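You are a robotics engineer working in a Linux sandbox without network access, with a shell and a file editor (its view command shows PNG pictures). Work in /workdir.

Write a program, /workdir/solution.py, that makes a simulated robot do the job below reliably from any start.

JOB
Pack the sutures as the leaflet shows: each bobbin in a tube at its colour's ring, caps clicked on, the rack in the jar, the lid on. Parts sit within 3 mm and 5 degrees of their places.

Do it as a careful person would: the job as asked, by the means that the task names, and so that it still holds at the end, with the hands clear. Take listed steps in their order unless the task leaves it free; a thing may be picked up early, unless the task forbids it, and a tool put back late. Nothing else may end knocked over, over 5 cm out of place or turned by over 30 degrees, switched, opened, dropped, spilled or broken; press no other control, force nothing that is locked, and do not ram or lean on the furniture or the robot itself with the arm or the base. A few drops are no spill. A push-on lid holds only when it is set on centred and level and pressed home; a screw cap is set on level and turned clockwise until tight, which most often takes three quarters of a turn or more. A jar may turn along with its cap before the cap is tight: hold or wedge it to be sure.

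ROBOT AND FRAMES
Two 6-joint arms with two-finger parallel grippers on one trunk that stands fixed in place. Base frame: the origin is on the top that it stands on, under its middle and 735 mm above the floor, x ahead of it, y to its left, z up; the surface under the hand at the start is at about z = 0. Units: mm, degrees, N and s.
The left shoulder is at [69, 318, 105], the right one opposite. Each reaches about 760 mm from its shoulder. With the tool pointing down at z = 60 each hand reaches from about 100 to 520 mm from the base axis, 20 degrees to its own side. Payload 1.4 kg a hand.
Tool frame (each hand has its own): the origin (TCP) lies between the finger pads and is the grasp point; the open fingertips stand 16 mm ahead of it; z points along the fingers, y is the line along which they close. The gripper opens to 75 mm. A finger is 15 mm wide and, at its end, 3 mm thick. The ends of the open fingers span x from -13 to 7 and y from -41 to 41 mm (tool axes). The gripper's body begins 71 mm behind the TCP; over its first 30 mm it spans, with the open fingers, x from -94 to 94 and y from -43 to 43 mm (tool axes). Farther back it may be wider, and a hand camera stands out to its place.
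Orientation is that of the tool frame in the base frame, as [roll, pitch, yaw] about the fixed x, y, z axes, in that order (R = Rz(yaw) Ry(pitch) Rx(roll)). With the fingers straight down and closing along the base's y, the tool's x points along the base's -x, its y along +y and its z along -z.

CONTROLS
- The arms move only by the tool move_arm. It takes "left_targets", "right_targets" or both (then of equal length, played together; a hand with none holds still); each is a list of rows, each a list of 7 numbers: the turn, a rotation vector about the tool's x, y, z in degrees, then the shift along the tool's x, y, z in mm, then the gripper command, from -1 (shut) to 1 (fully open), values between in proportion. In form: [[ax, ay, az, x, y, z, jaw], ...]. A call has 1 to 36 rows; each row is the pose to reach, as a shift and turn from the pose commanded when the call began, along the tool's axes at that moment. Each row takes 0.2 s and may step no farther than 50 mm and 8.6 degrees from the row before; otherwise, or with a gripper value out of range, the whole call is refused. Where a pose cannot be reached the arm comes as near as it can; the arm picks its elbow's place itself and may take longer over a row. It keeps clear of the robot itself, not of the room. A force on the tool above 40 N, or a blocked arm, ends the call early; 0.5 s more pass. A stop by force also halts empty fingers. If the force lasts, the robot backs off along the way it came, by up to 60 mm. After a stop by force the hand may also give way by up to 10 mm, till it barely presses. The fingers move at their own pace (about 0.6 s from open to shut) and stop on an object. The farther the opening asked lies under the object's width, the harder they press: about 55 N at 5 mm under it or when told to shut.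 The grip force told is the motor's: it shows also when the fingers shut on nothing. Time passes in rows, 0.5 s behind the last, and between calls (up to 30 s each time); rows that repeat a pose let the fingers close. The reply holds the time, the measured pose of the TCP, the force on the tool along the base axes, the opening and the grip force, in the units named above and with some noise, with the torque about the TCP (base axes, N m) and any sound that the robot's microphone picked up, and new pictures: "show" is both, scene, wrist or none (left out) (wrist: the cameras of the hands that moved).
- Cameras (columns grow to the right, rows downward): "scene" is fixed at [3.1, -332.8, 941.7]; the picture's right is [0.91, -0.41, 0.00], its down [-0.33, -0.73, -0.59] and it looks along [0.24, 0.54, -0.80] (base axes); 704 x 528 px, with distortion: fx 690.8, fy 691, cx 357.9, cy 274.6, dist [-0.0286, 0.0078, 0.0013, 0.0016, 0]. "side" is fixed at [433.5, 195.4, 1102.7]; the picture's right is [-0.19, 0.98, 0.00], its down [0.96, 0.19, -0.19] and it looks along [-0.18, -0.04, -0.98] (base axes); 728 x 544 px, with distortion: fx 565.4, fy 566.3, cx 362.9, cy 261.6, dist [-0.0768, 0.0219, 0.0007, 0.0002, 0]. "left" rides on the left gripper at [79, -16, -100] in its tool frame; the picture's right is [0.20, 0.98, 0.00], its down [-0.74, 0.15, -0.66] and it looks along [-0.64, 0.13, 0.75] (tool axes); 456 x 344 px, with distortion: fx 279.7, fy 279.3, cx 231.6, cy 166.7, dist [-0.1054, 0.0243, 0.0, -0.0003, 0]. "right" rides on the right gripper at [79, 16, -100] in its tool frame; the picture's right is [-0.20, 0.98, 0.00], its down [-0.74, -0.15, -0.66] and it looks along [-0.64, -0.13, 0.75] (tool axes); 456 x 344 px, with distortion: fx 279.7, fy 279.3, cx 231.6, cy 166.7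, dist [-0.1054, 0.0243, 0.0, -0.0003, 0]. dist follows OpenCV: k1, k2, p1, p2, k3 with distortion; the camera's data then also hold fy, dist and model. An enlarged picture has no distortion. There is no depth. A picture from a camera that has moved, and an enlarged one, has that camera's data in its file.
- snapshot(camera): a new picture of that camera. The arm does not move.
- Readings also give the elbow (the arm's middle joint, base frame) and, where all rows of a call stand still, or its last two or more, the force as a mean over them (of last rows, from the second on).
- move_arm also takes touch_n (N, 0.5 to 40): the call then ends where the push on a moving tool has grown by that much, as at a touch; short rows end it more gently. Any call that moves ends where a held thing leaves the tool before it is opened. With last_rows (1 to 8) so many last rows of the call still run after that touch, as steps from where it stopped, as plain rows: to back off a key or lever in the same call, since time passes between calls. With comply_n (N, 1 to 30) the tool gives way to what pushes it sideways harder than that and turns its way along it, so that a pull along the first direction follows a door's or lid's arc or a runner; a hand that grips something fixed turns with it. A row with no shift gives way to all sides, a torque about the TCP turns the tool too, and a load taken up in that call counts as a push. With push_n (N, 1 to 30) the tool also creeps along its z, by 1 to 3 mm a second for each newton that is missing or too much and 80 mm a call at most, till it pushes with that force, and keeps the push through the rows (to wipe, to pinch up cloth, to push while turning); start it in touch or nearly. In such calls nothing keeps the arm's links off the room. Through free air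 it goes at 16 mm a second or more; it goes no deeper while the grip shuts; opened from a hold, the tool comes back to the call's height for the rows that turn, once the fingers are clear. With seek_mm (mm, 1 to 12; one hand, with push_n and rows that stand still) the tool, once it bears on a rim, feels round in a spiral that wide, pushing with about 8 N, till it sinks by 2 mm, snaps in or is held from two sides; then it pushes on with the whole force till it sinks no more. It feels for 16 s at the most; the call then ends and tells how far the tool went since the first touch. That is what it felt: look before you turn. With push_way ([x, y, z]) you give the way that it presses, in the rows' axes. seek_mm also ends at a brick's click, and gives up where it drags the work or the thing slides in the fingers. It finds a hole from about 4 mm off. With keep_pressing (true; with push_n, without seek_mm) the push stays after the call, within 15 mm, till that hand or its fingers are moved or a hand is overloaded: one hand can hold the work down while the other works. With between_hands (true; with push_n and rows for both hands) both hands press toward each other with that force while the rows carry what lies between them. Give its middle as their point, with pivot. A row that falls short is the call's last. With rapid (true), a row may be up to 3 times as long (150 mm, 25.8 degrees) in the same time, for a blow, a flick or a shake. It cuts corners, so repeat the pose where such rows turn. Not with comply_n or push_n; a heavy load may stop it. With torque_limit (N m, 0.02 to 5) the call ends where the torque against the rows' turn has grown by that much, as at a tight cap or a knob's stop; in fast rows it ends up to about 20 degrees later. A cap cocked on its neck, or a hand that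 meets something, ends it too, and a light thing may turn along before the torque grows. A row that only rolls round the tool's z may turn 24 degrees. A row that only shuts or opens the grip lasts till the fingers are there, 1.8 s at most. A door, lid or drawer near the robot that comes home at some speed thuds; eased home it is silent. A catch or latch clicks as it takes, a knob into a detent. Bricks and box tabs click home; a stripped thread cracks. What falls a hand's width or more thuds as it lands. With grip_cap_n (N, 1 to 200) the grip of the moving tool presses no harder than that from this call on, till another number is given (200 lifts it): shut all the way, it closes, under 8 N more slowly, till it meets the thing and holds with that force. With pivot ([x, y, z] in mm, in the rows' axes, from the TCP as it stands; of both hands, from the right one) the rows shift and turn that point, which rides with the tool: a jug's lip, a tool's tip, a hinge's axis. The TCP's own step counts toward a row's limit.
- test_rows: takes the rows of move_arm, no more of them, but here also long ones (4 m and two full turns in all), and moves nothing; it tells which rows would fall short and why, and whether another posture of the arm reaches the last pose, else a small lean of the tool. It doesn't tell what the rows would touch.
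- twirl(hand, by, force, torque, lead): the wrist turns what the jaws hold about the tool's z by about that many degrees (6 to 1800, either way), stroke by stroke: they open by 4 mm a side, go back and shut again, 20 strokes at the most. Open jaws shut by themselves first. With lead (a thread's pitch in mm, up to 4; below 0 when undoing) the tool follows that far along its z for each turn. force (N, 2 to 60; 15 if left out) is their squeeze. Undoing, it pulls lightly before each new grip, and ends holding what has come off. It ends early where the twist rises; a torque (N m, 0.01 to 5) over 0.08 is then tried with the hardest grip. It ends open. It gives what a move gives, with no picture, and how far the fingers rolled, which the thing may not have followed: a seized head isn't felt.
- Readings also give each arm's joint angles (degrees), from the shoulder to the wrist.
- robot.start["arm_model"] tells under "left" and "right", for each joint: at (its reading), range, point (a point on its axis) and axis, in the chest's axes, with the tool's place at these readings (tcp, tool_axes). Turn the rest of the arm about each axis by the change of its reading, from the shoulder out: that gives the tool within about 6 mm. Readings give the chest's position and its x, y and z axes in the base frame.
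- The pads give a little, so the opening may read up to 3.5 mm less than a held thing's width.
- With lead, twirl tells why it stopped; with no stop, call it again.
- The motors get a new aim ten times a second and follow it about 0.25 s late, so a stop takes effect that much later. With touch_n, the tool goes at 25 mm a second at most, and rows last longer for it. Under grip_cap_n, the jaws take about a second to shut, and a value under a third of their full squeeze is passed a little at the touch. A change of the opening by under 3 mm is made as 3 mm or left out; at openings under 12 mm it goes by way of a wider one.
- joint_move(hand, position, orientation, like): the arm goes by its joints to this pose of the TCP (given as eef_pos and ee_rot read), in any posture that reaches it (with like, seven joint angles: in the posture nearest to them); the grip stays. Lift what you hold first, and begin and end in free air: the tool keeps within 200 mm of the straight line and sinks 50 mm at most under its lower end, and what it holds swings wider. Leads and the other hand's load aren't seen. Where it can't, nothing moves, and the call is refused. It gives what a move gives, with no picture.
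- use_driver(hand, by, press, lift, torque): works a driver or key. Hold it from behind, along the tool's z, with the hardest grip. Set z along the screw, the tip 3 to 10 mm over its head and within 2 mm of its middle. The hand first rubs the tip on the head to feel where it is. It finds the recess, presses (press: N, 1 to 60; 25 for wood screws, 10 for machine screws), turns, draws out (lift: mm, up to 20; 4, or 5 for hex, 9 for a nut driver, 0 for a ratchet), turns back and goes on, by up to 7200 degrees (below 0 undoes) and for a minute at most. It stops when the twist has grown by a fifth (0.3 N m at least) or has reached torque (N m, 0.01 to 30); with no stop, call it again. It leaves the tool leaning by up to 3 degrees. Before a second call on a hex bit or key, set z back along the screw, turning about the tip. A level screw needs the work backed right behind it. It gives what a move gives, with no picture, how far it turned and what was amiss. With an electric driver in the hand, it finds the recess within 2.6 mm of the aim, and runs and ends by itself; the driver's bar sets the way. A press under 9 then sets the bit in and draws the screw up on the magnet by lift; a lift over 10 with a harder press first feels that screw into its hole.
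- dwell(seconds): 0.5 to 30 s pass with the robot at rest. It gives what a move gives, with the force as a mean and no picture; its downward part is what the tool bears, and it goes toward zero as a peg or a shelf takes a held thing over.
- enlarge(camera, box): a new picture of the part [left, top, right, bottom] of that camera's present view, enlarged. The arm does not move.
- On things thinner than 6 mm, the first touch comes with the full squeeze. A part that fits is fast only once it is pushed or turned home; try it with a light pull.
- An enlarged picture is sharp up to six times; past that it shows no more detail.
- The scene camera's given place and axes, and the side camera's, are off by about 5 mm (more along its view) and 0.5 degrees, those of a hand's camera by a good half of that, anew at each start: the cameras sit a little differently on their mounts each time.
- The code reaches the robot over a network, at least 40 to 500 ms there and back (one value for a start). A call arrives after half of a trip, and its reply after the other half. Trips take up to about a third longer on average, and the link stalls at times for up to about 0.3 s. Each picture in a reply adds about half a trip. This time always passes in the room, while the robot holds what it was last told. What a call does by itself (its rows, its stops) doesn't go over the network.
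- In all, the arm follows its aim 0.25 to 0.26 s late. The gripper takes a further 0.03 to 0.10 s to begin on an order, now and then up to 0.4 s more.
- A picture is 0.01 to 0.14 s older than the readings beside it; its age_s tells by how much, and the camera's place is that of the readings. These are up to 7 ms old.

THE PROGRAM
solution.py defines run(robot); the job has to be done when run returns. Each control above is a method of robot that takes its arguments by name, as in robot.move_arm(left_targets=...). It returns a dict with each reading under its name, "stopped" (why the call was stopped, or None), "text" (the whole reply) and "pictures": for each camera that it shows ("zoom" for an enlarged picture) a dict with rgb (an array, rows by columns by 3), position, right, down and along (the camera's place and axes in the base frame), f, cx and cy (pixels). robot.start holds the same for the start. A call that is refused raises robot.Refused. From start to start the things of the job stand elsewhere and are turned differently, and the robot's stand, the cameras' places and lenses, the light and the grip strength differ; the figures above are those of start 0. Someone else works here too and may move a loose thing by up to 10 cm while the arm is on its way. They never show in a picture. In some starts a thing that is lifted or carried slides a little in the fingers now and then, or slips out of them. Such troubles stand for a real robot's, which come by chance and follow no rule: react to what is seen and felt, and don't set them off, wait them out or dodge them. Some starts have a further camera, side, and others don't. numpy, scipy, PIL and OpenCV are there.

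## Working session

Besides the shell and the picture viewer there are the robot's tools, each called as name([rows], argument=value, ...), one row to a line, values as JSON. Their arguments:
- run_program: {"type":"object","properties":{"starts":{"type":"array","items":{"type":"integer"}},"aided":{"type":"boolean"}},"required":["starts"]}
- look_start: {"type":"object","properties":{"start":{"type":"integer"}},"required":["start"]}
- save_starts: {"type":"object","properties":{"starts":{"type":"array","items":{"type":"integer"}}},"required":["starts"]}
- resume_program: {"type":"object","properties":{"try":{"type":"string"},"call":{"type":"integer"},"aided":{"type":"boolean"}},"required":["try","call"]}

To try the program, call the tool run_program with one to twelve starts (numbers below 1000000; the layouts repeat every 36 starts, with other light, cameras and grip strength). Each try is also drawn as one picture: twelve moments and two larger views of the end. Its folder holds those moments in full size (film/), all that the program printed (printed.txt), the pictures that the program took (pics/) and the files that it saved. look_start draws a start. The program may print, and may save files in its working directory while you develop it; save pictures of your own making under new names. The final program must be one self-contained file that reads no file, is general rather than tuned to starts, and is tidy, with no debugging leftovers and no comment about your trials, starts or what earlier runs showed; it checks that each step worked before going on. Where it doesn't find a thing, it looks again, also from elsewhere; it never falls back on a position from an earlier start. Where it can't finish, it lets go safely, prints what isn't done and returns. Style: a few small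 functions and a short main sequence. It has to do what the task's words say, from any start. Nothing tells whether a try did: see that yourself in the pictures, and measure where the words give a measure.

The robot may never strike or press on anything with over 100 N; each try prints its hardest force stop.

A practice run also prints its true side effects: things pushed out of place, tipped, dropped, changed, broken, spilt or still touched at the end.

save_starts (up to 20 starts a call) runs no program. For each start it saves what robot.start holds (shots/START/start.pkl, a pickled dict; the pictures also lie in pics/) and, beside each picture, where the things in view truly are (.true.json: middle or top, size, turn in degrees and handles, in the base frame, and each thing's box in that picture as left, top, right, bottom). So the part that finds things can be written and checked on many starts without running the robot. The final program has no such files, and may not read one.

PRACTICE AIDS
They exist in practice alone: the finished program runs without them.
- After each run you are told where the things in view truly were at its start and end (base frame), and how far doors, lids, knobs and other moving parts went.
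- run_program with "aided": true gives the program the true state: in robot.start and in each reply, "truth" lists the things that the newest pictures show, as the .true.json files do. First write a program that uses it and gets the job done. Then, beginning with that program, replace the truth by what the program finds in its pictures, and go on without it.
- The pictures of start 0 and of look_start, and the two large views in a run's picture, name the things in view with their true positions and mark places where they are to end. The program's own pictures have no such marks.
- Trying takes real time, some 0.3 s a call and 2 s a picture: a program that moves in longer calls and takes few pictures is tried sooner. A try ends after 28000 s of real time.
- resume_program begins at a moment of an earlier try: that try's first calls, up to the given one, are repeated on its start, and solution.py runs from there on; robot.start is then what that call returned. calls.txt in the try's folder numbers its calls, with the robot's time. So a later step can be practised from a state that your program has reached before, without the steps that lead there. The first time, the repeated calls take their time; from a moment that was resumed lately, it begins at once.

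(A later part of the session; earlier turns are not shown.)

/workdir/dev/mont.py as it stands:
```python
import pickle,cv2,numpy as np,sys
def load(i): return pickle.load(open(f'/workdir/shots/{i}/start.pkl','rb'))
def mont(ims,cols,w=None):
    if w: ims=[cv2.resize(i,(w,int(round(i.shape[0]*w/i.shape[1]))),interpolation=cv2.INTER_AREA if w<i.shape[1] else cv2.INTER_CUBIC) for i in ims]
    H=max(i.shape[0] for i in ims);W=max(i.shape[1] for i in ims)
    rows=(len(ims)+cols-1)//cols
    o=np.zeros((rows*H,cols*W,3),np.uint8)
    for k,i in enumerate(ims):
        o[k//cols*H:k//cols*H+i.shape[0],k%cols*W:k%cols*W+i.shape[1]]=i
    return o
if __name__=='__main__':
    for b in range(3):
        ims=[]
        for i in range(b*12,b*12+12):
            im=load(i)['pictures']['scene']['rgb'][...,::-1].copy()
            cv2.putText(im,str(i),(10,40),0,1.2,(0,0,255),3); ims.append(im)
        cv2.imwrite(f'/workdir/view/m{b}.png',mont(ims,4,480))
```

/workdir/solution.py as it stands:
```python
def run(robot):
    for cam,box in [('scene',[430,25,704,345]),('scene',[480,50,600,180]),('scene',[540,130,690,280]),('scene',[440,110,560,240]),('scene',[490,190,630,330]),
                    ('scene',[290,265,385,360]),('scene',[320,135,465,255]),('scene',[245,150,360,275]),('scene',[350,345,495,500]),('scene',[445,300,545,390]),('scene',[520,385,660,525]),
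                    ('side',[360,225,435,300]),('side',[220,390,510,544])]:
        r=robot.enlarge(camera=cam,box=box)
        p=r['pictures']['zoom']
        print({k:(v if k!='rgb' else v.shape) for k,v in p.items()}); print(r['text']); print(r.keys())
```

View /workdir/view/a.png

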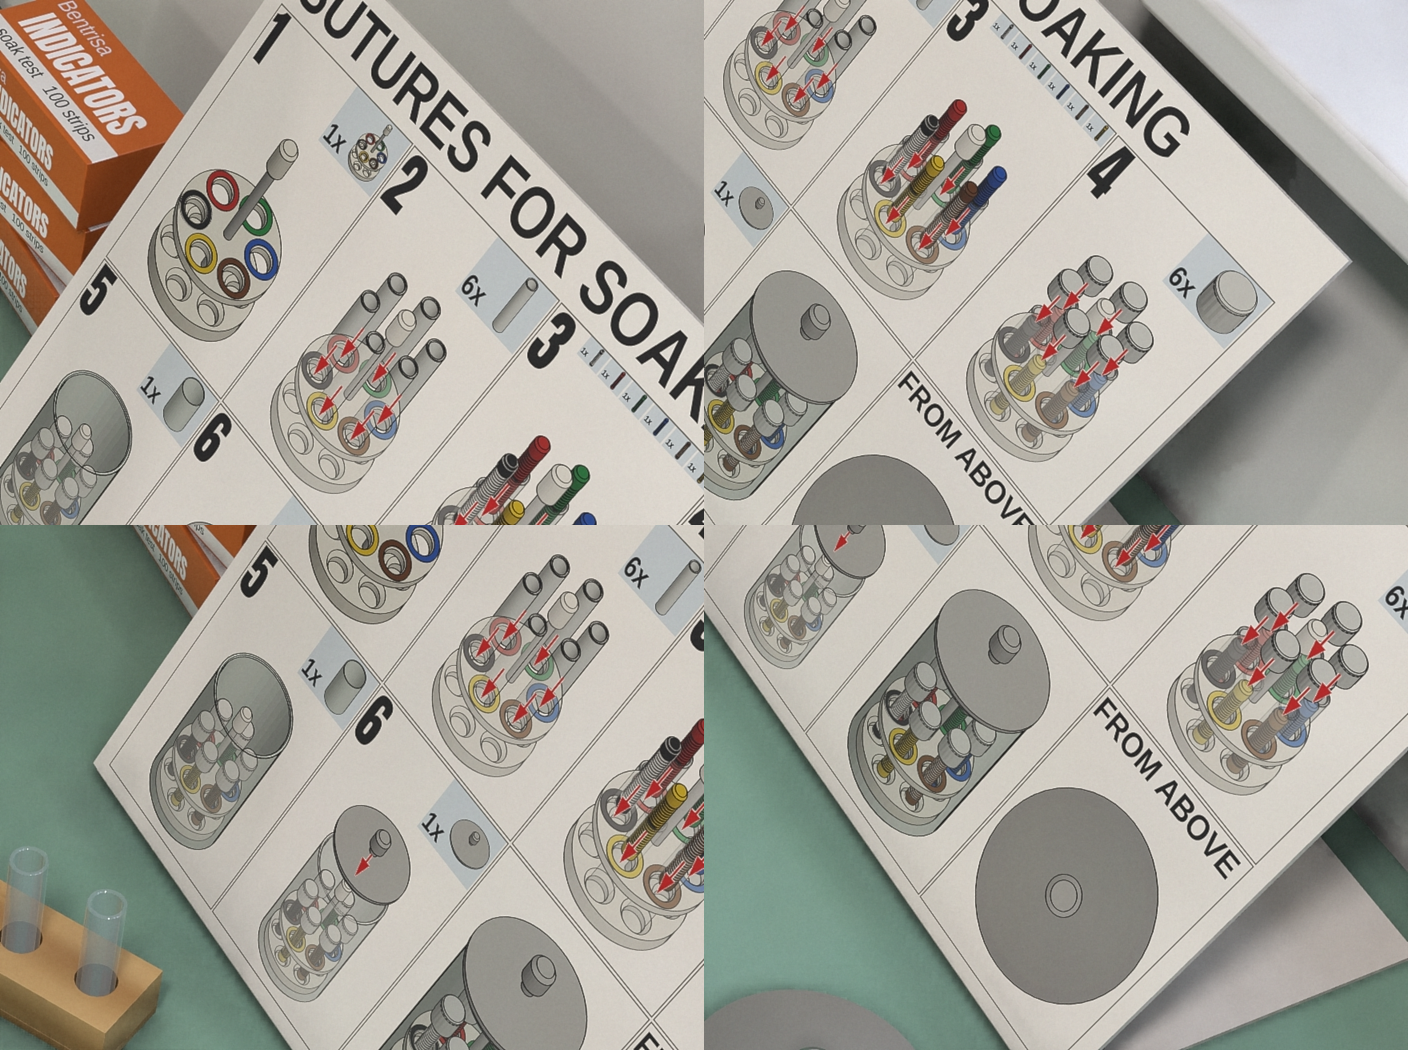

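View /workdir/view/b.png

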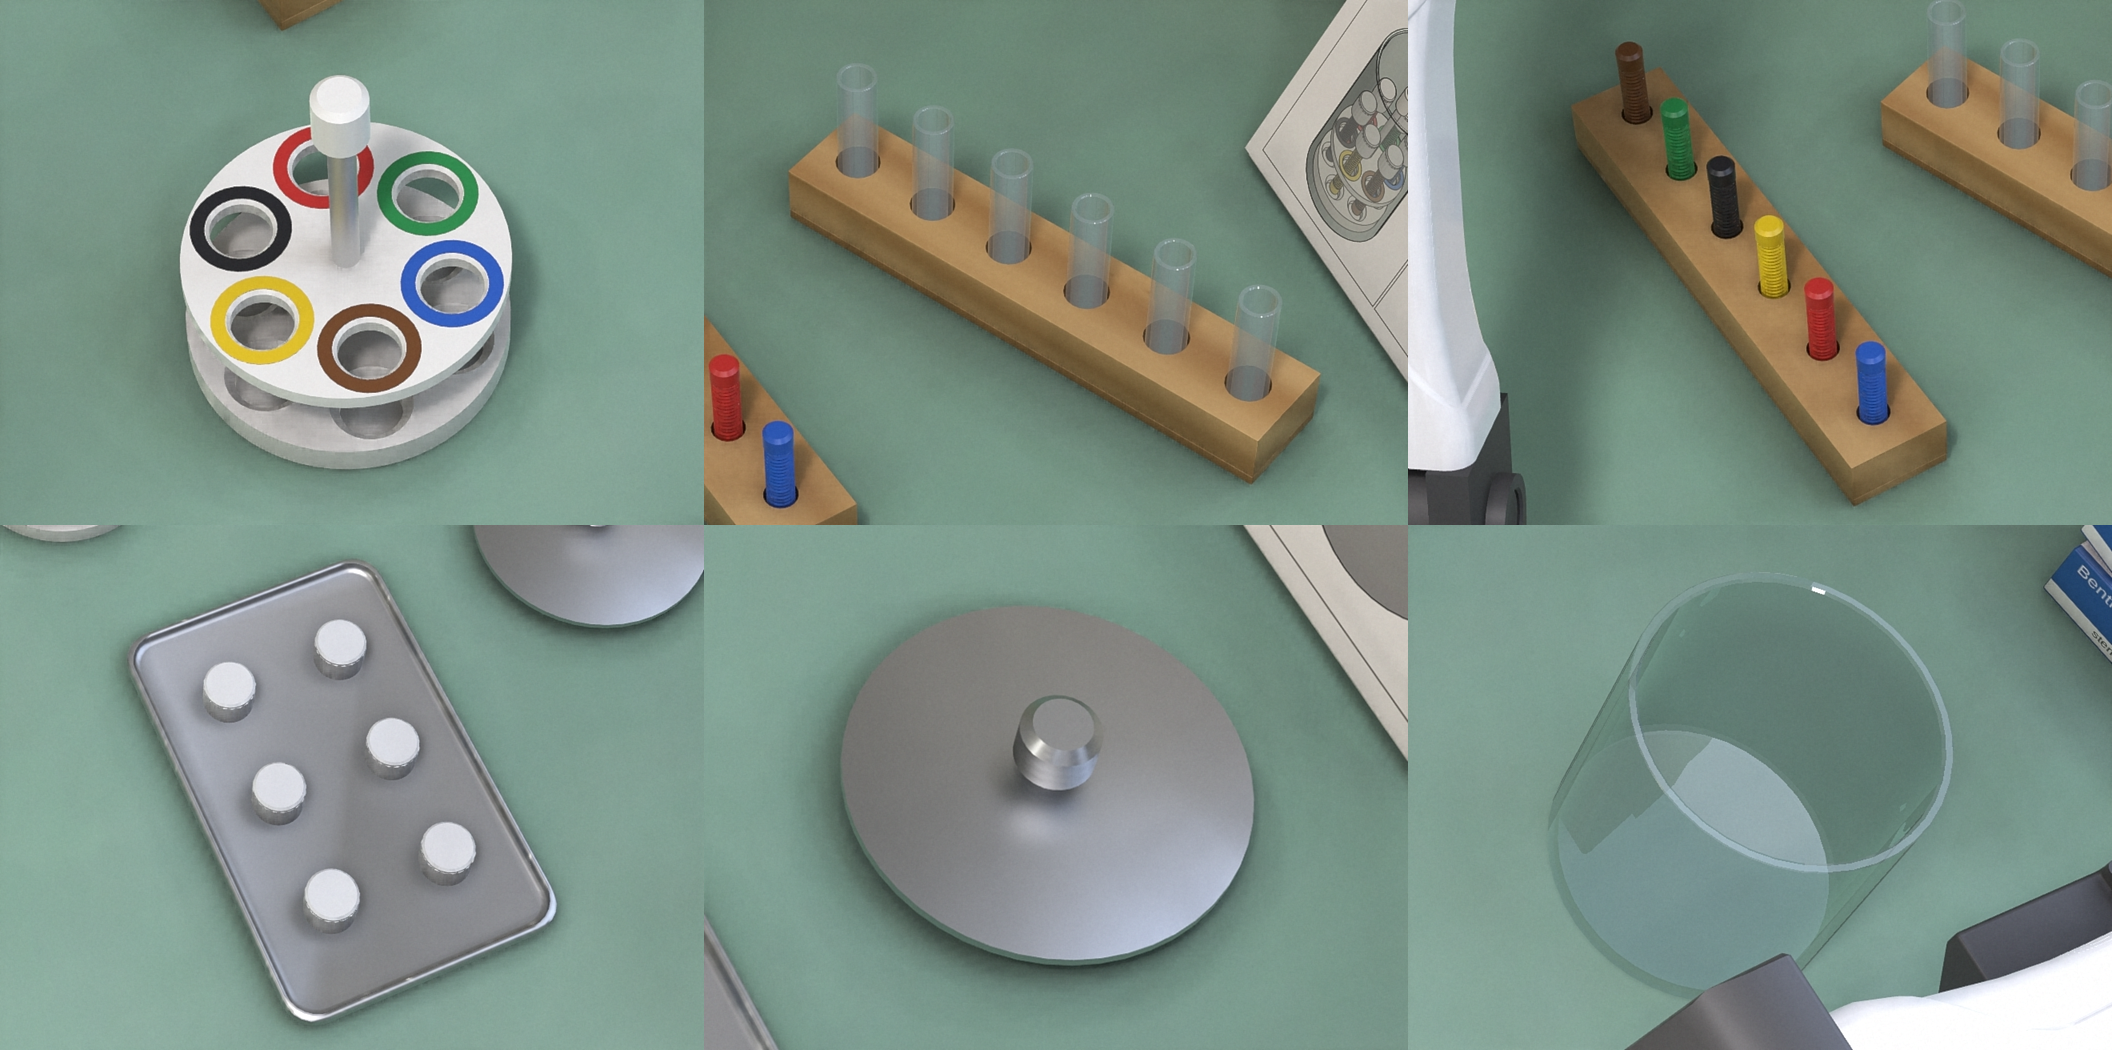

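View /workdir/view/c.png

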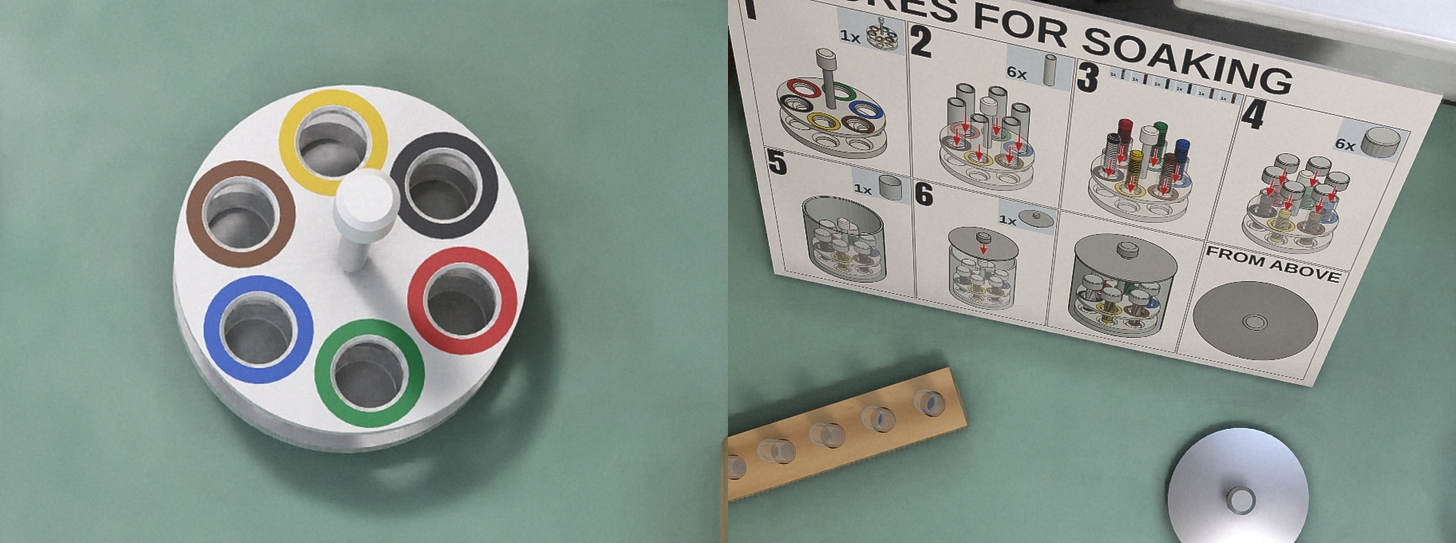

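```bash
cd /workdir; cat > dev/kin0.py <<'E'
import sys; sys.path.insert(0,'/workdir/dev')
from mont import *
from scipy.spatial.transform import Rotation as Rot
def canon(m):
    # bring the model to zero joint angles
    P=np.array(m['point'],float);A=np.array(m['axis'],float);tcp=np.array(m['tcp']);R=np.array(m['tool_axes']).T
    for j in range(6,-1,-1):
        if j==2: continue
        r=Rot.from_rotvec(A[j]/np.linalg.norm(A[j])*np.radians(-m['at'][j]))
        P[j+1:]=r.apply(P[j+1:]-P[j])+P[j] if j<6 else P[j+1:]
        if j<6: A[j+1:]=r.apply(A[j+1:])
        tcp=r.apply(tcp-P[j])+P[j];R=r.as_matrix()@R
    return P,A,tcp,R
np.set_printoptions(precision=2,suppress=True,linewidth=160)
for i in (0,1,14):
  s=load(i)
  for h in ('left','right'):
    P,A,t,R=canon(s['arm_model'][h]); print(i,h); print(P.T); print(A.T); print(t,R.tolist().__repr__()[:0]); print(R); print(s['arm_model'][h]['range'])
E
python3 dev/kin0.py
```

```text
0 left
[[ 60.    80.04  80.04  80.01  19.98 -19.54  19.98]
 [300.   299.97 299.97 299.96 299.96 300.05 264.75]
 [-40.9    0.     0.   264.01 508.99 583.   583.03]]
[[ 0.  0.  0.  0.  0. -1.  0.]
 [ 0.  1.  0.  1.  1.  0.  1.]
 [-1.  0.  0.  0. -0. -0.  0.]]
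[ 63.89 133.72 583.03] 
[[ 1.  0. -0.]
 [-0. -0. -1.]
 [-0.  1. -0.]]
[[-148.0, 173.0], [-88.0, 118.0], [0.0, 0.0], [2.0, 175.0], [-88.0, 88.0], [2.0, 178.0], [-118.0, 118.0]]
0 right
[[  60.     80.     80.     80.03   20.12  -19.44   20.07]
 [-300.   -299.98 -299.98 -299.94 -299.96 -300.02 -264.65]
 [ -40.9     0.      0.    264.06  509.    582.93  582.87]]
[[ 0.  0.  0.  0.  0.  1.  0.]
 [ 0.  1.  0.  1.  1. -0.  1.]
 [ 1.  0.  0.  0.  0. -0. -0.]]
[  64.09 -133.69  582.92] 
[[ 1. -0.  0.]
 [-0. -0.  1.]
 [-0. -1. -0.]]
[[-148.0, 173.0], [-88.0, 118.0], [0.0, 0.0], [2.0, 175.0], [-88.0, 88.0], [2.0, 178.0], [-118.0, 118.0]]
1 left
[[ 60.    79.96  79.96  80.03  20.03 -19.47  20.02]
 [300.   299.97 299.97 300.01 299.99 299.96 264.71]
 [-40.9   -0.    -0.   264.06 509.01 583.06 583.06]]
[[ 0. -0.  0. -0. -0. -1.  0.]
 [ 0.  1.  0.  1.  1. -0.  1.]
 [-1.  0.  0. -0. -0.  0.  0.]]
[ 63.99 133.7  583.07] 
[[ 1. -0. -0.]
 [ 0. -0. -1.]
 [ 0.  1. -0.]]
[[-148.0, 173.0], [-88.0, 118.0], [0.0, 0.0], [2.0, 175.0], [-88.0, 88.0], [2.0, 178.0], [-118.0, 118.0]]
1 right
[[  60.     80.     80.     79.97   19.97  -19.59   19.97]
 [-300.   -299.97 -299.97 -299.99 -300.02 -300.06 -264.73]
 [ -40.9     0.      0.    264.01  509.01  582.98  582.91]]
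[[ 0. -0.  0. -0. -0.  1. -0.]
 [ 0.  1.  0.  1.  1.  0.  1.]
 [ 1.  0.  0.  0. -0. -0. -0.]]
[  63.9  -133.71  582.9 ] 
[[ 1. -0. -0.]
 [ 0. -0.  1.]
 [-0. -1. -0.]]
[[-148.0, 173.0], [-88.0, 118.0], [0.0, 0.0], [2.0, 175.0], [-88.0, 88.0], [2.0, 178.0], [-118.0, 118.0]]
14 left
[[ 60.    80.    80.    79.97  19.95 -19.52  19.98]
 [300.   299.96 299.96 299.96 299.95 300.05 264.69]
 [-40.9    0.     0.   263.99 509.05 582.99 582.93]]
[[ 0.  0.  0.  0.  0. -1.  0.]
 [ 0.  1.  0.  1.  1.  0.  1.]
 [-1.  0.  0.  0. -0. -0.  0.]]
[ 63.92 133.71 582.97] 
[[ 1. -0. -0.]
 [-0. -0. -1.]
 [ 0.  1. -0.]]
[[-148.0, 173.0], [-88.0, 118.0], [0.0, 0.0], [2.0, 175.0], [-88.0, 88.0], [2.0, 178.0], [-118.0, 118.0]]
14 right
[[  60.     80.     80.     80.03   19.96  -19.56   19.98]
 [-300.   -299.98 -299.98 -299.94 -299.97 -300.03 -264.78]
 [ -40.9     0.      0.    264.01  508.98  583.02  583.05]]
[[ 0. -0.  0. -0. -0.  1. -0.]
 [ 0.  1.  0.  1.  1.  0.  1.]
 [ 1.  0.  0.  0.  0.  0. -0.]]
[  63.91 -133.72  583.  ] 
[[ 1. -0. -0.]
 [ 0. -0.  1.]
 [-0. -1. -0.]]
[[-148.0, 173.0], [-88.0, 118.0], [0.0, 0.0], [2.0, 175.0], [-88.0, 88.0], [2.0, 178.0], [-118.0, 118.0]]
```

```bash
cd /workdir; cat > dev/kin.py <<'E'
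import numpy as np
from scipy.spatial.transform import Rotation as Rot
def rot(v): return Rot.from_rotvec(v).as_matrix()
def Rx(a): return rot([np.radians(a),0,0])
def Ry(a): return rot([0,np.radians(a),0])
def Rz(a): return rot([0,0,np.radians(a)])
BASE={'left':np.array([60,300,105.]),'right':np.array([60,-300,105.])}
def canon_q(hand,q):
    q=np.array(q,float)[[0,1,3,4,5,6]]
    if hand=='left': return q*[-1,1,1,1,-1,-1]+[0,0,0,0,90,0]
    return q-[0,0,0,0,90,0]
def fk(hand,q):
    R=Rz(q[0]);p=BASE[hand]+R@[20,0,0]
    R=R@Ry(q[1]);p=p+R@[0,0,264]
    R=R@Ry(q[2]);p=p+R@[-60,0,245]
    R=R@Ry(q[3]);p=p+R@[0,0,74]
    R=R@Rx(q[4])@Rz(q[5]);p=p+R@[44,0,166.3]
    return p,R
LO=np.array([-148,-88,2,-88,-88,-118]);HI=np.array([148,118,175,88,88,118])
def ik(hand,p,R):
    w=p-R@[44,0,166.3]-BASE[hand]
    q0=np.degrees(np.arctan2(w[1],w[0]))
    M=Rz(-q0)@R
    pit,q4,q5=Rot.from_matrix(M).as_euler('YXZ',degrees=True)
    if pit<-60: pit+=360
    r=np.hypot(w[0],w[1])-20-74*np.sin(np.radians(pit));z=w[2]-74*np.cos(np.radians(pit))
    a,b=264,np.hypot(60,245);d=np.hypot(r,z)
    c=(d*d-a*a-b*b)/(2*a*b)
    if abs(c)>1: return None
    e=np.arccos(c);q1=np.degrees(np.arctan2(r,z)-np.arctan2(b*np.sin(e),a+b*np.cos(e)))
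    q2=np.degrees(e+np.arctan2(60,245))
    return np.array([q0,q1,q2,pit-q1-q2,q4,q5])
def margin(q): return -1 if q is None else min((q-LO).min(),(HI-q).min(),q[2]-25)
def tool(az,tilt): return Rz(az)@Ry(180-tilt)
if __name__=='__main__':
    import sys; sys.path.insert(0,'/workdir/dev')
    from mont import load
    for i in (0,14):
      s=load(i)
      for h in BASE:
        q=canon_q(h,s[h+'_joint angles']);p,R=fk(h,q);print(p.round(1),s[h+'_eef_pos'],Rot.from_matrix(R).as_euler('xyz',degrees=True).round(1),s[h+'_ee_rot'],(ik(h,p,R)-q).round(2))
    for t in (0,10,20,30,40,50,60,70):
        o=[]
        for z in (12,70,110,150,190,250,280):
            rs=[r for r in range(20,800,5) if margin(ik('right',BASE['right']*[1,1,0]+[r,0,z],tool(0,t)))>1]
            o.append(f'z{z}:{min(rs)}-{max(rs)}' if rs else f'z{z}:none')
        print(t,' '.join(o))
E
python3 dev/kin.py; python3 - <<'E'
import sys; sys.path.insert(0,'/workdir/dev')
from mont import *
import json,glob
for i in range(36):
    T={}
    for f in glob.glob(f'/workdir/shots/{i}/pics/*.true.json'):
        for t in json.load(open(f))['things']: T[(t['name'],tuple(t['centre']))]=t
    out=[]
    for n in ['tube rack','soaking jar','steel lid','tube cap','suture tube','suture bobbin']:
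        c=np.array([t['centre'][:2] for k,t in T.items() if k[0]==n])
        l=np.linalg.norm(c-[60,300],axis=1);r=np.linalg.norm(c-[60,-300],axis=1)
        f=lambda d:(f'{d.min():.0f}-{d.max():.0f}' if len(d)>1 else f'{d[0]:.0f}')
        out.append(f"{n.split()[1]} L{f(l)} R{f(r)}")
    print(i,'|'.join(out))
E
```

```text
[187.1 626.2 119. ] [187.2, 626.3, 118.9] [ 179.5   -0.3 -179.9] [179.5, -0.3, -179.9] [ 0.  0.  0. -0. -0. -0.]
[ 398.9 -298.   130.2] [398.6, -297.8, 130.4] [179.8   0.2 179.9] [179.8, 0.2, 179.9] [-0.  0. -0.  0.  0. -0.]
[299.9 242.5 135.4] [299.8, 242.3, 135.3] [-179.9   -0.   179.9] [-179.9, -0.1, 179.8] [-0.  0. -0.  0. -0. -0.]
[ 398.4 -298.2  130.7] [398.2, -297.9, 130.7] [1.799e+02 1.000e-01 1.798e+02] [179.9, 0.1, 179.8] [-0. -0.  0. -0.  0.  0.]
0 z12:20-465 z70:20-435 z110:50-395 z150:110-335 z190:none z250:none z280:none
10 z12:20-505 z70:20-485 z110:45-460 z150:85-425 z190:145-360 z250:none z280:none
20 z12:20-550 z70:30-530 z110:45-510 z150:70-485 z190:105-450 z250:220-335 z280:none
30 z12:60-595 z70:50-575 z110:50-555 z150:55-535 z190:80-505 z250:135-450 z280:185-400
40 z12:110-635 z70:75-620 z110:75-605 z150:75-580 z190:75-555 z250:95-505 z280:120-475
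50 z12:155-680 z70:125-665 z110:100-650 z150:100-630 z190:100-610 z250:100-565 z280:100-535
60 z12:270-715 z70:170-700 z110:150-690 z150:125-675 z190:125-655 z250:125-620 z280:125-595
70 z12:315-740 z70:210-735 z110:195-725 z150:170-715 z190:145-695 z250:145-665 z280:145-645
0 rack L182 R543|jar L574 R396|lid L430 R531|cap L291 R411|tube L363-398 R740-858|bobbin L211-304 R682-866
1 rack L328 R596|jar L589 R452|lid L442 R486|cap L225 R400|tube L348-411 R760-928|bobbin L171-309 R678-875
2 rack L294 R461|jar L629 R417|lid L500 R466|cap L388 R334|tube L304-327 R620-795|bobbin L160-243 R557-757
3 rack L247 R528|jar L612 R439|lid L460 R509|cap L311 R354|tube L404-428 R601-765|bobbin L205-260 R653-825
4 rack L222 R617|jar L599 R398|lid L396 R523|cap L294 R381|tube L387-408 R720-875|bobbin L115-212 R607-799
5 rack L287 R483|jar L664 R396|lid L488 R473|cap L404 R256|tube L388-411 R600-766|bobbin L227-321 R611-810
6 rack L289 R477|jar L717 R474|lid L486 R481|cap L400 R327|tube L387-400 R652-815|bobbin L184-225 R595-776
7 rack L243 R502|jar L584 R412|lid L454 R502|cap L307 R351|tube L339-360 R567-753|bobbin L190-216 R607-769
8 rack L211 R534|jar L571 R396|lid L416 R558|cap L261 R402|tube L371-426 R646-834|bobbin L141-326 R674-867
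9 rack L177 R521|jar L583 R425|lid L371 R520|cap L294 R370|tube L314-341 R618-777|bobbin L186-257 R631-817
10 rack L248 R560|jar L570 R412|lid L468 R495|cap L321 R379|tube L345-432 R649-845|bobbin L120-202 R591-782
11 rack L185 R502|jar L618 R426|lid L399 R463|cap L298 R352|tube L253-338 R642-837|bobbin L162-232 R611-798
12 rack L189 R540|jar L609 R471|lid L421 R519|cap L287 R411|tube L395-410 R774-909|bobbin L232-339 R697-887
13 rack L279 R541|jar L584 R410|lid L448 R483|cap L288 R360|tube L401-425 R661-833|bobbin L175-247 R630-814
14 rack L501 R379|jar L895 R658|lid L680 R509|cap L710 R381|tube L279-478 R494-508|bobbin L328-528 R165-294
15 rack L233 R541|jar L600 R358|lid L383 R610|cap L259 R376|tube L329-452 R743-939|bobbin L108-271 R638-837
16 rack L277 R457|jar L653 R414|lid L424 R548|cap L381 R264|tube L316-387 R652-844|bobbin L142-211 R557-755
17 rack L290 R491|jar L666 R417|lid L435 R555|cap L402 R282|tube L367-429 R701-811|bobbin L181-296 R587-787
18 rack L239 R585|jar L626 R505|lid L382 R480|cap L244 R403|tube L390-434 R769-929|bobbin L210-269 R667-837
19 rack L253 R570|jar L599 R459|lid L448 R486|cap L276 R352|tube L347-437 R754-938|bobbin L216-318 R651-848
20 rack L260 R504|jar L564 R345|lid L453 R480|cap L304 R368|tube L354-368 R646-810|bobbin L208-250 R619-797
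21 rack L380 R493|jar L696 R339|lid L515 R364|cap L271 R347|tube L390-413 R638-794|bobbin L194-275 R549-749
22 rack L295 R515|jar L721 R461|lid L510 R458|cap L367 R325|tube L306-340 R630-811|bobbin L158-233 R563-763
23 rack L330 R506|jar L702 R459|lid L520 R323|cap L274 R342|tube L325-360 R627-778|bobbin L213-254 R593-780
24 rack L613 R303|jar L819 R524|lid L584 R444|cap L783 R326|tube L270-467 R335-425|bobbin L391-581 R139-215
25 rack L258 R539|jar L593 R460|lid L431 R532|cap L324 R390|tube L391-437 R699-876|bobbin L154-340 R680-870
26 rack L589 R270|jar L970 R674|lid L763 R515|cap L753 R332|tube L280-479 R441-461|bobbin L419-501 R173-222
27 rack L502 R359|jar L803 R579|lid L650 R500|cap L693 R301|tube L285-485 R467-485|bobbin L329-510 R252-290
28 rack L272 R602|jar L592 R414|lid L428 R562|cap L285 R435|tube L327-469 R734-934|bobbin L134-229 R584-783
29 rack L252 R590|jar L594 R507|lid L412 R504|cap L263 R405|tube L321-432 R713-909|bobbin L101-236 R606-806
30 rack L478 R307|jar L818 R568|lid L641 R465|cap L681 R283|tube L292-493 R442-457|bobbin L392-583 R183-230
31 rack L296 R474|jar L686 R437|lid L441 R530|cap L363 R310|tube L375-430 R624-814|bobbin L139-266 R580-776
32 rack L269 R471|jar L664 R503|lid L489 R487|cap L400 R275|tube L346-387 R566-728|bobbin L243-268 R628-795
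33 rack L315 R490|jar L645 R463|lid L487 R474|cap L406 R290|tube L401-421 R646-818|bobbin L188-296 R584-699
34 rack L265 R565|jar L577 R470|lid L421 R497|cap L272 R393|tube L354-415 R664-852|bobbin L231-297 R709-872
35 rack L246 R576|jar L592 R379|lid L422 R529|cap L284 R432|tube L350-388 R707-875|bobbin L208-252 R664-824
```

```bash
cd /workdir; cat > dev/exp_lib.py <<'E'
import numpy as np, pickle
from scipy.spatial.transform import Rotation as Rot
def rot(v): return Rot.from_rotvec(v).as_matrix()
def rv(R): return Rot.from_matrix(R).as_rotvec()
def Rx(a): return rot([np.radians(a),0,0])
def Ry(a): return rot([0,np.radians(a),0])
def Rz(a): return rot([0,0,np.radians(a)])
def tool(az,tilt): return Rz(az)@Ry(180-tilt)
LOG=[]
def strip(r):
    o={k:v for k,v in r.items() if k!='pictures'}
    o['pictures']={c:dict(p) for c,p in r.get('pictures',{}).items()}
    return o
class Arm:
    def __init__(s,robot,hand):
        s.robot=robot;s.hand=hand;s.read(robot.start);s.pc=s.p.copy();s.Rc=s.R.copy();s.jaw=1.
    def read(s,r):
        s.r=r;s.p=np.array(r[s.hand+'_eef_pos']);s.R=Rot.from_euler('xyz',r[s.hand+'_ee_rot'],degrees=True).as_matrix()
    def go(s,p=None,R=None,jaw=None,step=25,hold=0,tag='',**kw):
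        p=s.pc if p is None else np.array(p,float);R=s.Rc if R is None else R
        if jaw is not None: s.jaw=jaw
        d=s.Rc.T@(p-s.pc);w=np.degrees(rv(s.Rc.T@R))
        n=int(max(1,np.ceil(np.linalg.norm(d)/step),np.ceil(np.linalg.norm(w)/7)))
        rows=[[*(w*k/n),*(d*k/n),s.jaw] for k in list(range(1,n+1))+[n]*hold]
        r=s.robot.move_arm(**{s.hand+'_targets':[[float(x) for x in q] for q in rows]},**kw)
        s.pc=p;s.Rc=R;s.read(r)
        LOG.append(dict(kind='move',tag=tag,hand=s.hand,pc=p,Rc=R,r=strip(r)))
        print(tag,s.hand,'t',r['clock'],'cmd',p.round(1),'err',(s.p-p).round(1),np.degrees(rv(s.R@R.T)).round(1),'F',r[s.hand+'_force'],'open',r[s.hand+'_opening'],r['stopped'] or '')
        return r
def zoom(robot,cam,box,tag=''):
    r=robot.enlarge(camera=cam,box=[float(x) for x in box]);LOG.append(dict(kind='zoom',tag=tag,cam=cam,box=box,r=strip(r)));return r['pictures']['zoom']
def snap(robot,cam,tag=''):
    r=robot.snapshot(camera=cam);LOG.append(dict(kind='snap',tag=tag,cam=cam,r=strip(r)));return r['pictures'][cam]
def proj(c,P):
    q=(np.atleast_2d(P)-c['position'])@np.array([c['right'],c['down'],c['along']]).T
    u=q[:,:2]/q[:,2:]
    if 'dist' in c:
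        r2=(u*u).sum(1,keepdims=True);u=u*(1+c['dist'][0]*r2+c['dist'][1]*r2*r2)
    return u*c['f']+[c['cx'],c['cy']]
def boxof(c,P,rad):
    u=proj(c,P)[0];h=rad*c['f']/np.linalg.norm(P-c['position']);H,W=c['rgb'].shape[:2]
    return [max(0,u[0]-h),max(0,u[1]-h),min(W,u[0]+h),min(H,u[1]+h)]
def save(): pickle.dump(LOG,open('log.pkl','wb'))
E
cat dev/exp_lib.py - > solution.py <<'E'
def run(robot):
    S=robot.start['pictures']
    a=Arm(robot,'left');b=Arm(robot,'right')
    r=a.go(a.p+[0,0,40],tool(30,20),tag='up',show='none');print(r['text'])
    a.go([330,330,170],tool(0,20),tag='a')
    p=np.array([330,330,170.])
    for d in ([0,0,0],[1,0,0],[1,0,0],[1,0,0],[1,0,0],[1,0,0],[1,0,0],[-1,0,0],[-1,0,0],[-1,0,0],[-1,0,0],[-1,0,0],[-1,0,0],[-1,0,0],[-1,0,0]):
        p=p+d;a.go(p,tag='x')
    for d in [[0,1,0]]*6+[[0,-1,0]]*8+[[0,0,2]]*6+[[0,0,-2]]*8:
        p=p+d;a.go(p,tag='yz')
    r=robot.dwell(seconds=3);a.read(r);print(a.p-p)
    a.go([300,300,150],tool(-20,0),tag='pose')
    zoom(robot,'scene',boxof(S['scene'],a.p+[0,0,70],150))
    a.go([300,300,150],tool(70,0),tag='pose')
    zoom(robot,'scene',boxof(S['scene'],a.p+[0,0,70],150))
    a.go([300,300,150],tool(70,0),jaw=-0.5,tag='pose',hold=3)
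    zoom(robot,'scene',boxof(S['scene'],a.p+[0,0,70],150))
    rack=np.array([222,218,45.])
    for az,t,off,z in [(-27,0,0,150),(-27,20,0,170),(-27,30,10,170),(20,20,0,170),(-70,20,0,170),(-27,20,0,170)]:
        R=tool(az,t)
        r=a.go(rack*[1,1,0]+[0,0,z]+Rz(az)@[-off-25,0,0],R,tag='look',show='wrist')
        c=r['pictures']['left']
        try: zoom(robot,'left',boxof(c,rack,62))
        except Exception as e: print(e)
    save()
E
```

```text
(no output)
```

run_program(starts=[0], aided=true)

```text
start 0: the program ran to its end; ended at 70 s after 64 calls; force stops 0; side effects: none; picture: runs/004_start0/film.png
truly, at the start (base frame, mm): tube rack middle [222.0, 218.0, 59.0], turned -71.0 degrees; suture tube middle [365.0, 502.0, 41.0], turned 28.0 degrees; suture bobbin middle [253.0, 429.0, 35.0], turned 8.0 degrees; suture tube middle [383.0, 466.0, 41.0], turned 28.0 degrees; suture bobbin middle [236.0, 548.0, 35.0], turned 8.0 degrees; suture tube middle [402.0, 431.0, 41.0], turned 28.0 degrees; suture bobbin middle [265.0, 350.0, 35.0], turned 8.0 degrees; suture tube middle [420.0, 396.0, 41.0], turned 28.0 degrees; suture bobbin middle [242.0, 509.0, 35.0], turned 8.0 degrees; suture tube middle [439.0, 360.0, 41.0], turned 28.0 degrees; suture bobbin middle [259.0, 390.0, 35.0], turned 8.0 degrees; suture tube middle [457.0, 325.0, 41.0], turned 28.0 degrees; suture bobbin middle [247.0, 469.0, 35.0], turned 8.0 degrees; soaking jar middle [424.0, -144.0, 67.0], turned -14.0 degrees; steel lid middle [430.0, 81.0, 19.0], turned -9.0 degrees; tube cap middle [238.0, 70.0, 12.0], turned -2.0 degrees
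truly, at the end (base frame, mm): tube rack middle [222.0, 218.0, 59.0], turned -71.0 degrees; suture tube middle [365.0, 502.0, 41.0], turned 28.0 degrees; suture bobbin middle [253.0, 429.0, 35.0], turned 8.0 degrees; suture tube middle [383.0, 466.0, 41.0], turned 28.0 degrees; suture bobbin middle [236.0, 548.0, 35.0], turned 8.0 degrees; suture tube middle [402.0, 431.0, 41.0], turned 28.0 degrees; suture bobbin middle [265.0, 350.0, 35.0], turned 8.0 degrees; suture tube middle [420.0, 396.0, 41.0], turned 28.0 degrees; suture bobbin middle [242.0, 509.0, 35.0], turned 8.0 degrees; suture tube middle [439.0, 360.0, 41.0], turned 28.0 degrees; suture bobbin middle [259.0, 390.0, 35.0], turned 8.0 degrees; suture tube middle [457.0, 325.0, 41.0], turned 28.0 degrees; suture bobbin middle [247.0, 469.0, 35.0], turned 8.0 degrees; soaking jar middle [424.0, -144.0, 67.0], turned -14.0 degrees; steel lid middle [430.0, 81.0, 19.0], turned -9.0 degrees; tube cap middle [238.0, 70.0, 12.0], turned -2.0 degrees
.  -0.3] [-0.1 -0.1 -0.2] F [1.5, 1.0, 1.1] open 75.0 
yz left t 31.8 cmd [328. 328. 172.] err [ 0.4 -0.3 -1.7] [-0.1 -0.2 -0.2] F [-0.1, 0.4, -1.1] open 75.0 
yz left t 32.7 cmd [328. 328. 174.] err [ 0.  -0.3 -1.9] [-0.1 -0.2 -0.2] F [-0.8, -0.5, -1.1] open 75.0 
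yz left t 33.6 cmd [328. 328. 176.] err [ 0.4 -0.7 -0.8] [-0.1 -0.3 -0.2] F [-1.8, 1.1, -1.5] open 75.0 
yz left t 34.4 cmd [328. 328. 178.] err [-0.5 -0.7 -1. ] [-0.1 -0.2 -0.2] F [-1.1, -0.4, -0.7] open 75.0 
yz left t 35.3 cmd [328. 328. 180.] err [ 0.1  0.1 -1. ] [-0.1 -0.3 -0.1] F [-3.0, 0.5, -2.6] open 75.0 
yz left t 36.2 cmd [328. 328. 182.] err [-0.3 -0.1 -0.8] [-0.1 -0.2 -0.2] F [-1.0, 0.3, -1.2] open 75.0 
yz left t 37.0 cmd [328. 328. 180.] err [ 0.3 -0.5  0.4] [-0.1 -0.1 -0.1] F [-0.8, 0.3, 0.0] open 75.0 
yz left t 37.9 cmd [328. 328. 178.] err [-1.  -0.7  0.1] [-0.1  0.  -0.1] F [2.7, 0.2, 2.1] open 75.0 
yz left t 38.8 cmd [328. 328. 176.] err [-0.5 -0.6 -0.2] [-0.1  0.  -0.1] F [2.2, -0.2, 2.1] open 75.0 
yz left t 39.7 cmd [328. 328. 174.] err [ 0.1 -0.8 -0.3] [-0.1  0.  -0.1] F [0.3, 1.2, 0.8] open 75.0 
yz left t 40.6 cmd [328. 328. 172.] err [-0.1 -0.4  0.2] [-0.1  0.  -0.1] F [0.5, 0.1, 1.6] open 75.0 
yz left t 41.4 cmd [328. 328. 170.] err [ 0.3 -1.3 -0.4] [-0.1  0.  -0.2] F [-0.4, 1.0, 2.0] open 75.0 
yz left t 42.3 cmd [328. 328. 168.] err [ 1.4 -1.1  0. ] [-0.1 -0.1 -0.2] F [0.5, 1.0, 0.9] open 75.0 
yz left t 43.2 cmd [328. 328. 166.] err [ 0.2 -0.5 -0.4] [-0.2  0.  -0.1] F [1.1, -0.4, 2.6] open 75.0 
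[ 0.1 -0.5 -0.4]
pose left t 48.6 cmd [300. 300. 150.] err [0.  0.5 0.2] [-0.1 -0.1  0.3] F [-1.5, -0.8, -0.8] open 75.0 
pose left t 52.1 cmd [300. 300. 150.] err [-0.1 -1.   0.1] [ 0.1 -0.3 -0. ] F [2.4, 1.0, 2.5] open 75.0 
pose left t 54.3 cmd [300. 300. 150.] err [-0.2 -0.7  0.1] [ 0.1 -0.1  0.1] F [0.1, -0.6, -0.4] open 18.8 
look left t 58.1 cmd [199.7 229.3 150. ] err [0.1 1.  0. ] [-0.3 -0.1  0.3] F [0.9, -1.3, 1.4] open 18.8 
look left t 59.7 cmd [199.7 229.3 170. ] err [-0.7  0.9 -0.3] [0.1 0.3 0.3] F [1.7, -1.0, 1.9] open 18.8 
look left t 61.1 cmd [190.8 233.9 170. ] err [ 0.3  0.1 -0.1] [-0.1  0.  -0.1] F [-0.1, -0.7, 2.0] open 18.8 
look left t 63.5 cmd [198.5 209.4 170. ] err [ 0.7 -1.  -0.7] [-0.1 -0.1 -0.1] F [0.7, 0.2, 0.5] open 18.8 
look left t 67.2 cmd [213.4 241.5 170. ] err [ 0.2 -0.5  0.2] [ 0.2 -0.2  0.2] F [-1.5, -0.6, -1.6] open 18.8 
look left t 69.6 cmd [199.7 229.3 170. ] err [-0.   1.6 -0.3] [-0.3  0.  -0.2] F [-0.2, 1.2, -1.1] open 18.8
```

```bash
cd /workdir; head -50 runs/004_start0/printed.txt | cut -c1-170; ls runs/004_start0 runs/004_start0/pics | grep -v json | tr '\n' ' '; python3 - <<'E'
import sys; sys.path.insert(0,'/workdir/dev')
from mont import *
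import glob
f=sorted(glob.glob('runs/004_start0/pics/*zoom*.png'))
ims=[cv2.imread(x) for x in f]
cv2.imwrite('view/a.png',mont(ims[:3],3))
l=[cv2.imread(x) for x in sorted(glob.glob('runs/004_start0/pics/*left*.png'))][1:]
cv2.imwrite('view/b.png',mont(l[:4]+ims[3:7],4))
E
```

```text
up left t 1.8 cmd [187.2 626.3 158.9] err [-1.1 -0.1 -1. ] [-0.2  0.4 -0.1] F [-0.1, -2.4, -2.4] open 75.0 
clock: 1.8
left_eef_pos: [186.1, 626.2, 157.9]
left_ee_rot: [-180.0, 19.5, -150.1]
left_force: [-0.1, -2.4, -2.4]
left_wrist_torque: [0.06, 0.01, -0.02]
left_opening: 75.0
left_gripper_force: 0.1
left_joint angles: [-70.4, 10.9, 0.0, 84.5, 69.5, 77.5, -38.8]
left_elbow: [83.8, 366.0, 364.1]
right_eef_pos: [398.6, -297.6, 130.4]
right_ee_rot: [179.8, 0.2, 179.9]
right_force: [-0.1, 1.6, 1.0]
right_wrist_torque: [0.0, 0.02, 0.03]
right_opening: 75.0
right_gripper_force: 0.0
right_joint angles: [0.3, 24.9, 0.0, 72.9, 82.0, 89.8, 0.3]
right_elbow: [191.0, -299.0, 343.9]
left joints allow a turn about the tool's z of: [80.0, -160.0]
chest position: [-0.0, -0.0, 105.1]
chest axes: [[1.0, 0.0, 0.0], [0.0, 1.0, 0.0], [0.0, 0.0, 1.0]]
a left t 5.3 cmd [330. 330. 170.] err [-2.8 -1.7 -0.6] [-0.1  0.  -0.2] F [-1.4, -0.9, 0.5] open 75.0 
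x left t 6.2 cmd [330. 330. 170.] err [-2.8 -1.6 -0.5] [-0.1  0.  -0.1] F [-1.6, -0.6, -1.6] open 75.0 
x left t 7.1 cmd [331. 330. 170.] err [-2.  -1.  -0.6] [-0.1  0.  -0.1] F [-1.9, -1.8, -1.4] open 75.0 
x left t 7.9 cmd [332. 330. 170.] err [-1.4 -0.2 -0.9] [-0.1  0.  -0. ] F [-1.0, -0.5, -2.3] open 75.0 
x left t 8.8 cmd [333. 330. 170.] err [-2.1 -0.2 -1.2] [-0.1  0.  -0. ] F [-0.9, -0.1, -1.8] open 75.0 
x left t 9.7 cmd [334. 330. 170.] err [-1.1 -0.6 -0.3] [-0.1 -0.1 -0.1] F [-1.0, -1.0, -1.8] open 75.0 
x left t 10.7 cmd [335. 330. 170.] err [-1.1  0.4 -0.6] [-0.1 -0.1 -0. ] F [-1.6, -0.5, -1.8] open 75.0 
x left t 11.5 cmd [336. 330. 170.] err [-1.2  0.3 -0.8] [-0.1  0.  -0.1] F [-1.7, -0.7, -1.5] open 75.0 
x left t 12.4 cmd [335. 330. 170.] err [-0.1  0.1 -0.3] [-0.1 -0.1 -0.1] F [0.4, -0.1, -1.0] open 75.0 
x left t 13.2 cmd [334. 330. 170.] err [ 0.4  0.4 -0.3] [-0.1 -0.1 -0.1] F [1.6, 0.2, 0.7] open 75.0 
x left t 14.1 cmd [333. 330. 170.] err [ 1.5 -0.9  0.2] [-0.1 -0.1 -0.2] F [0.4, 0.9, -0.8] open 75.0 
x left t 15.0 cmd [332. 330. 170.] err [1.2 0.  0.3] [-0.1 -0.2 -0. ] F [0.9, 0.4, 0.9] open 75.0 
x left t 15.9 cmd [331. 330. 170.] err [1.  0.9 0.3] [-0.  -0.2  0. ] F [1.6, 0.0, 1.4] open 75.0 
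x left t 16.8 cmd [330. 330. 170.] err [1.  0.6 0.5] [-0.  -0.2  0. ] F [3.8, 0.2, 1.7] open 75.0 
x left t 17.6 cmd [329. 330. 170.] err [1.6 0.2 0.5] [-0.  -0.2 -0.1] F [1.2, 0.5, 1.8] open 75.0 
x left t 18.5 cmd [328. 330. 170.] err [1.2 0.2 0.7] [-0.  -0.2 -0.1] F [1.5, 0.5, 1.0] open 75.0 
yz left t 19.4 cmd [328. 331. 170.] err [ 1.3 -0.3  0.8] [-0.  -0.2  0. ] F [0.6, -0.6, 0.7] open 75.0 
yz left t 20.3 cmd [328. 332. 170.] err [ 1.3 -1.3  0.8] [-0.  -0.2  0. ] F [2.1, -0.2, 0.4] open 75.0 
yz left t 21.2 cmd [328. 333. 170.] err [ 0.5 -1.5  0.6] [ 0.1 -0.3  0. ] F [1.2, -0.5, 1.2] open 75.0 
yz left t 22.0 cmd [328. 334. 170.] err [-0.1 -0.1  0.5] [ 0.1 -0.3  0. ] F [-1.8, -0.9, -1.6] open 75.0 
yz left t 22.9 cmd [328. 335. 170.] err [0.3 0.8 0.6] [ 0.2 -0.3  0.1] F [-0.6, -1.2, -2.2] open 75.0 
yz left t 23.8 cmd [328. 336. 170.] err [ 0.3 -0.2  0.6] [ 0.2 -0.3  0.1] F [-0.2, -0.6, -1.7] open 75.0 
yz left t 24.6 cmd [328. 335. 170.] err [0.3 0.8 0.6] [ 0.2 -0.3  0.1] F [0.0, 0.5, -0.5] open 75.0 
yz left t 25.5 cmd [328. 334. 170.] err [-0.1  0.2  0.2] [ 0.1 -0.1 -0.1] F [-0.6, -0.2, 1.0] open 75.0 
yz left t 26.6 cmd [328. 333. 170.] err [ 0.  -0.1  0.1] [ 0.1 -0.1 -0.2] F [-1.2, 0.3, -0.7] open 75.0 
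yz left t 27.4 cmd [328. 332. 170.] err [0.  0.2 0. ] [-0.  -0.1 -0.2] F [1.1, 1.2, 0.1] open 75.0 
yz left t 28.3 cmd [328. 331. 170.] err [-0.2  0.3  0.1] [-0.  -0.1 -0.2] F [1.2, 0.3, 1.0] open 75.0 
yz left t 29.2 cmd [328. 330. 170.] err [-0.2 -0.2 -0.8] [-0.1 -0.1 -0.2] F [2.3, 0.4, 1.4] open 75.0 
yz left t 30.1 cmd [328. 329. 170.] err [0.6 0.5 0.1] [-0.1 -0.2 -0.2] F [1.7, -0.2, 1.5] open 75.0 
runs/004_start0: calls.txt film film.png log.pkl pics printed.txt solution.py  runs/004_start0/pics: 000_left.png 000_right.png 000_scene.png 000_side.png 057_zoom.png 059_zoom.png 062_zoom.png 063_left.png 064_zoom.png 065_left.png 067_zoom.png 068_left.png 069_zoom.png 070_left.png 071_zoom.png 072_left.png 074_zoom.png 075_left.png 076_zoom.png 
```

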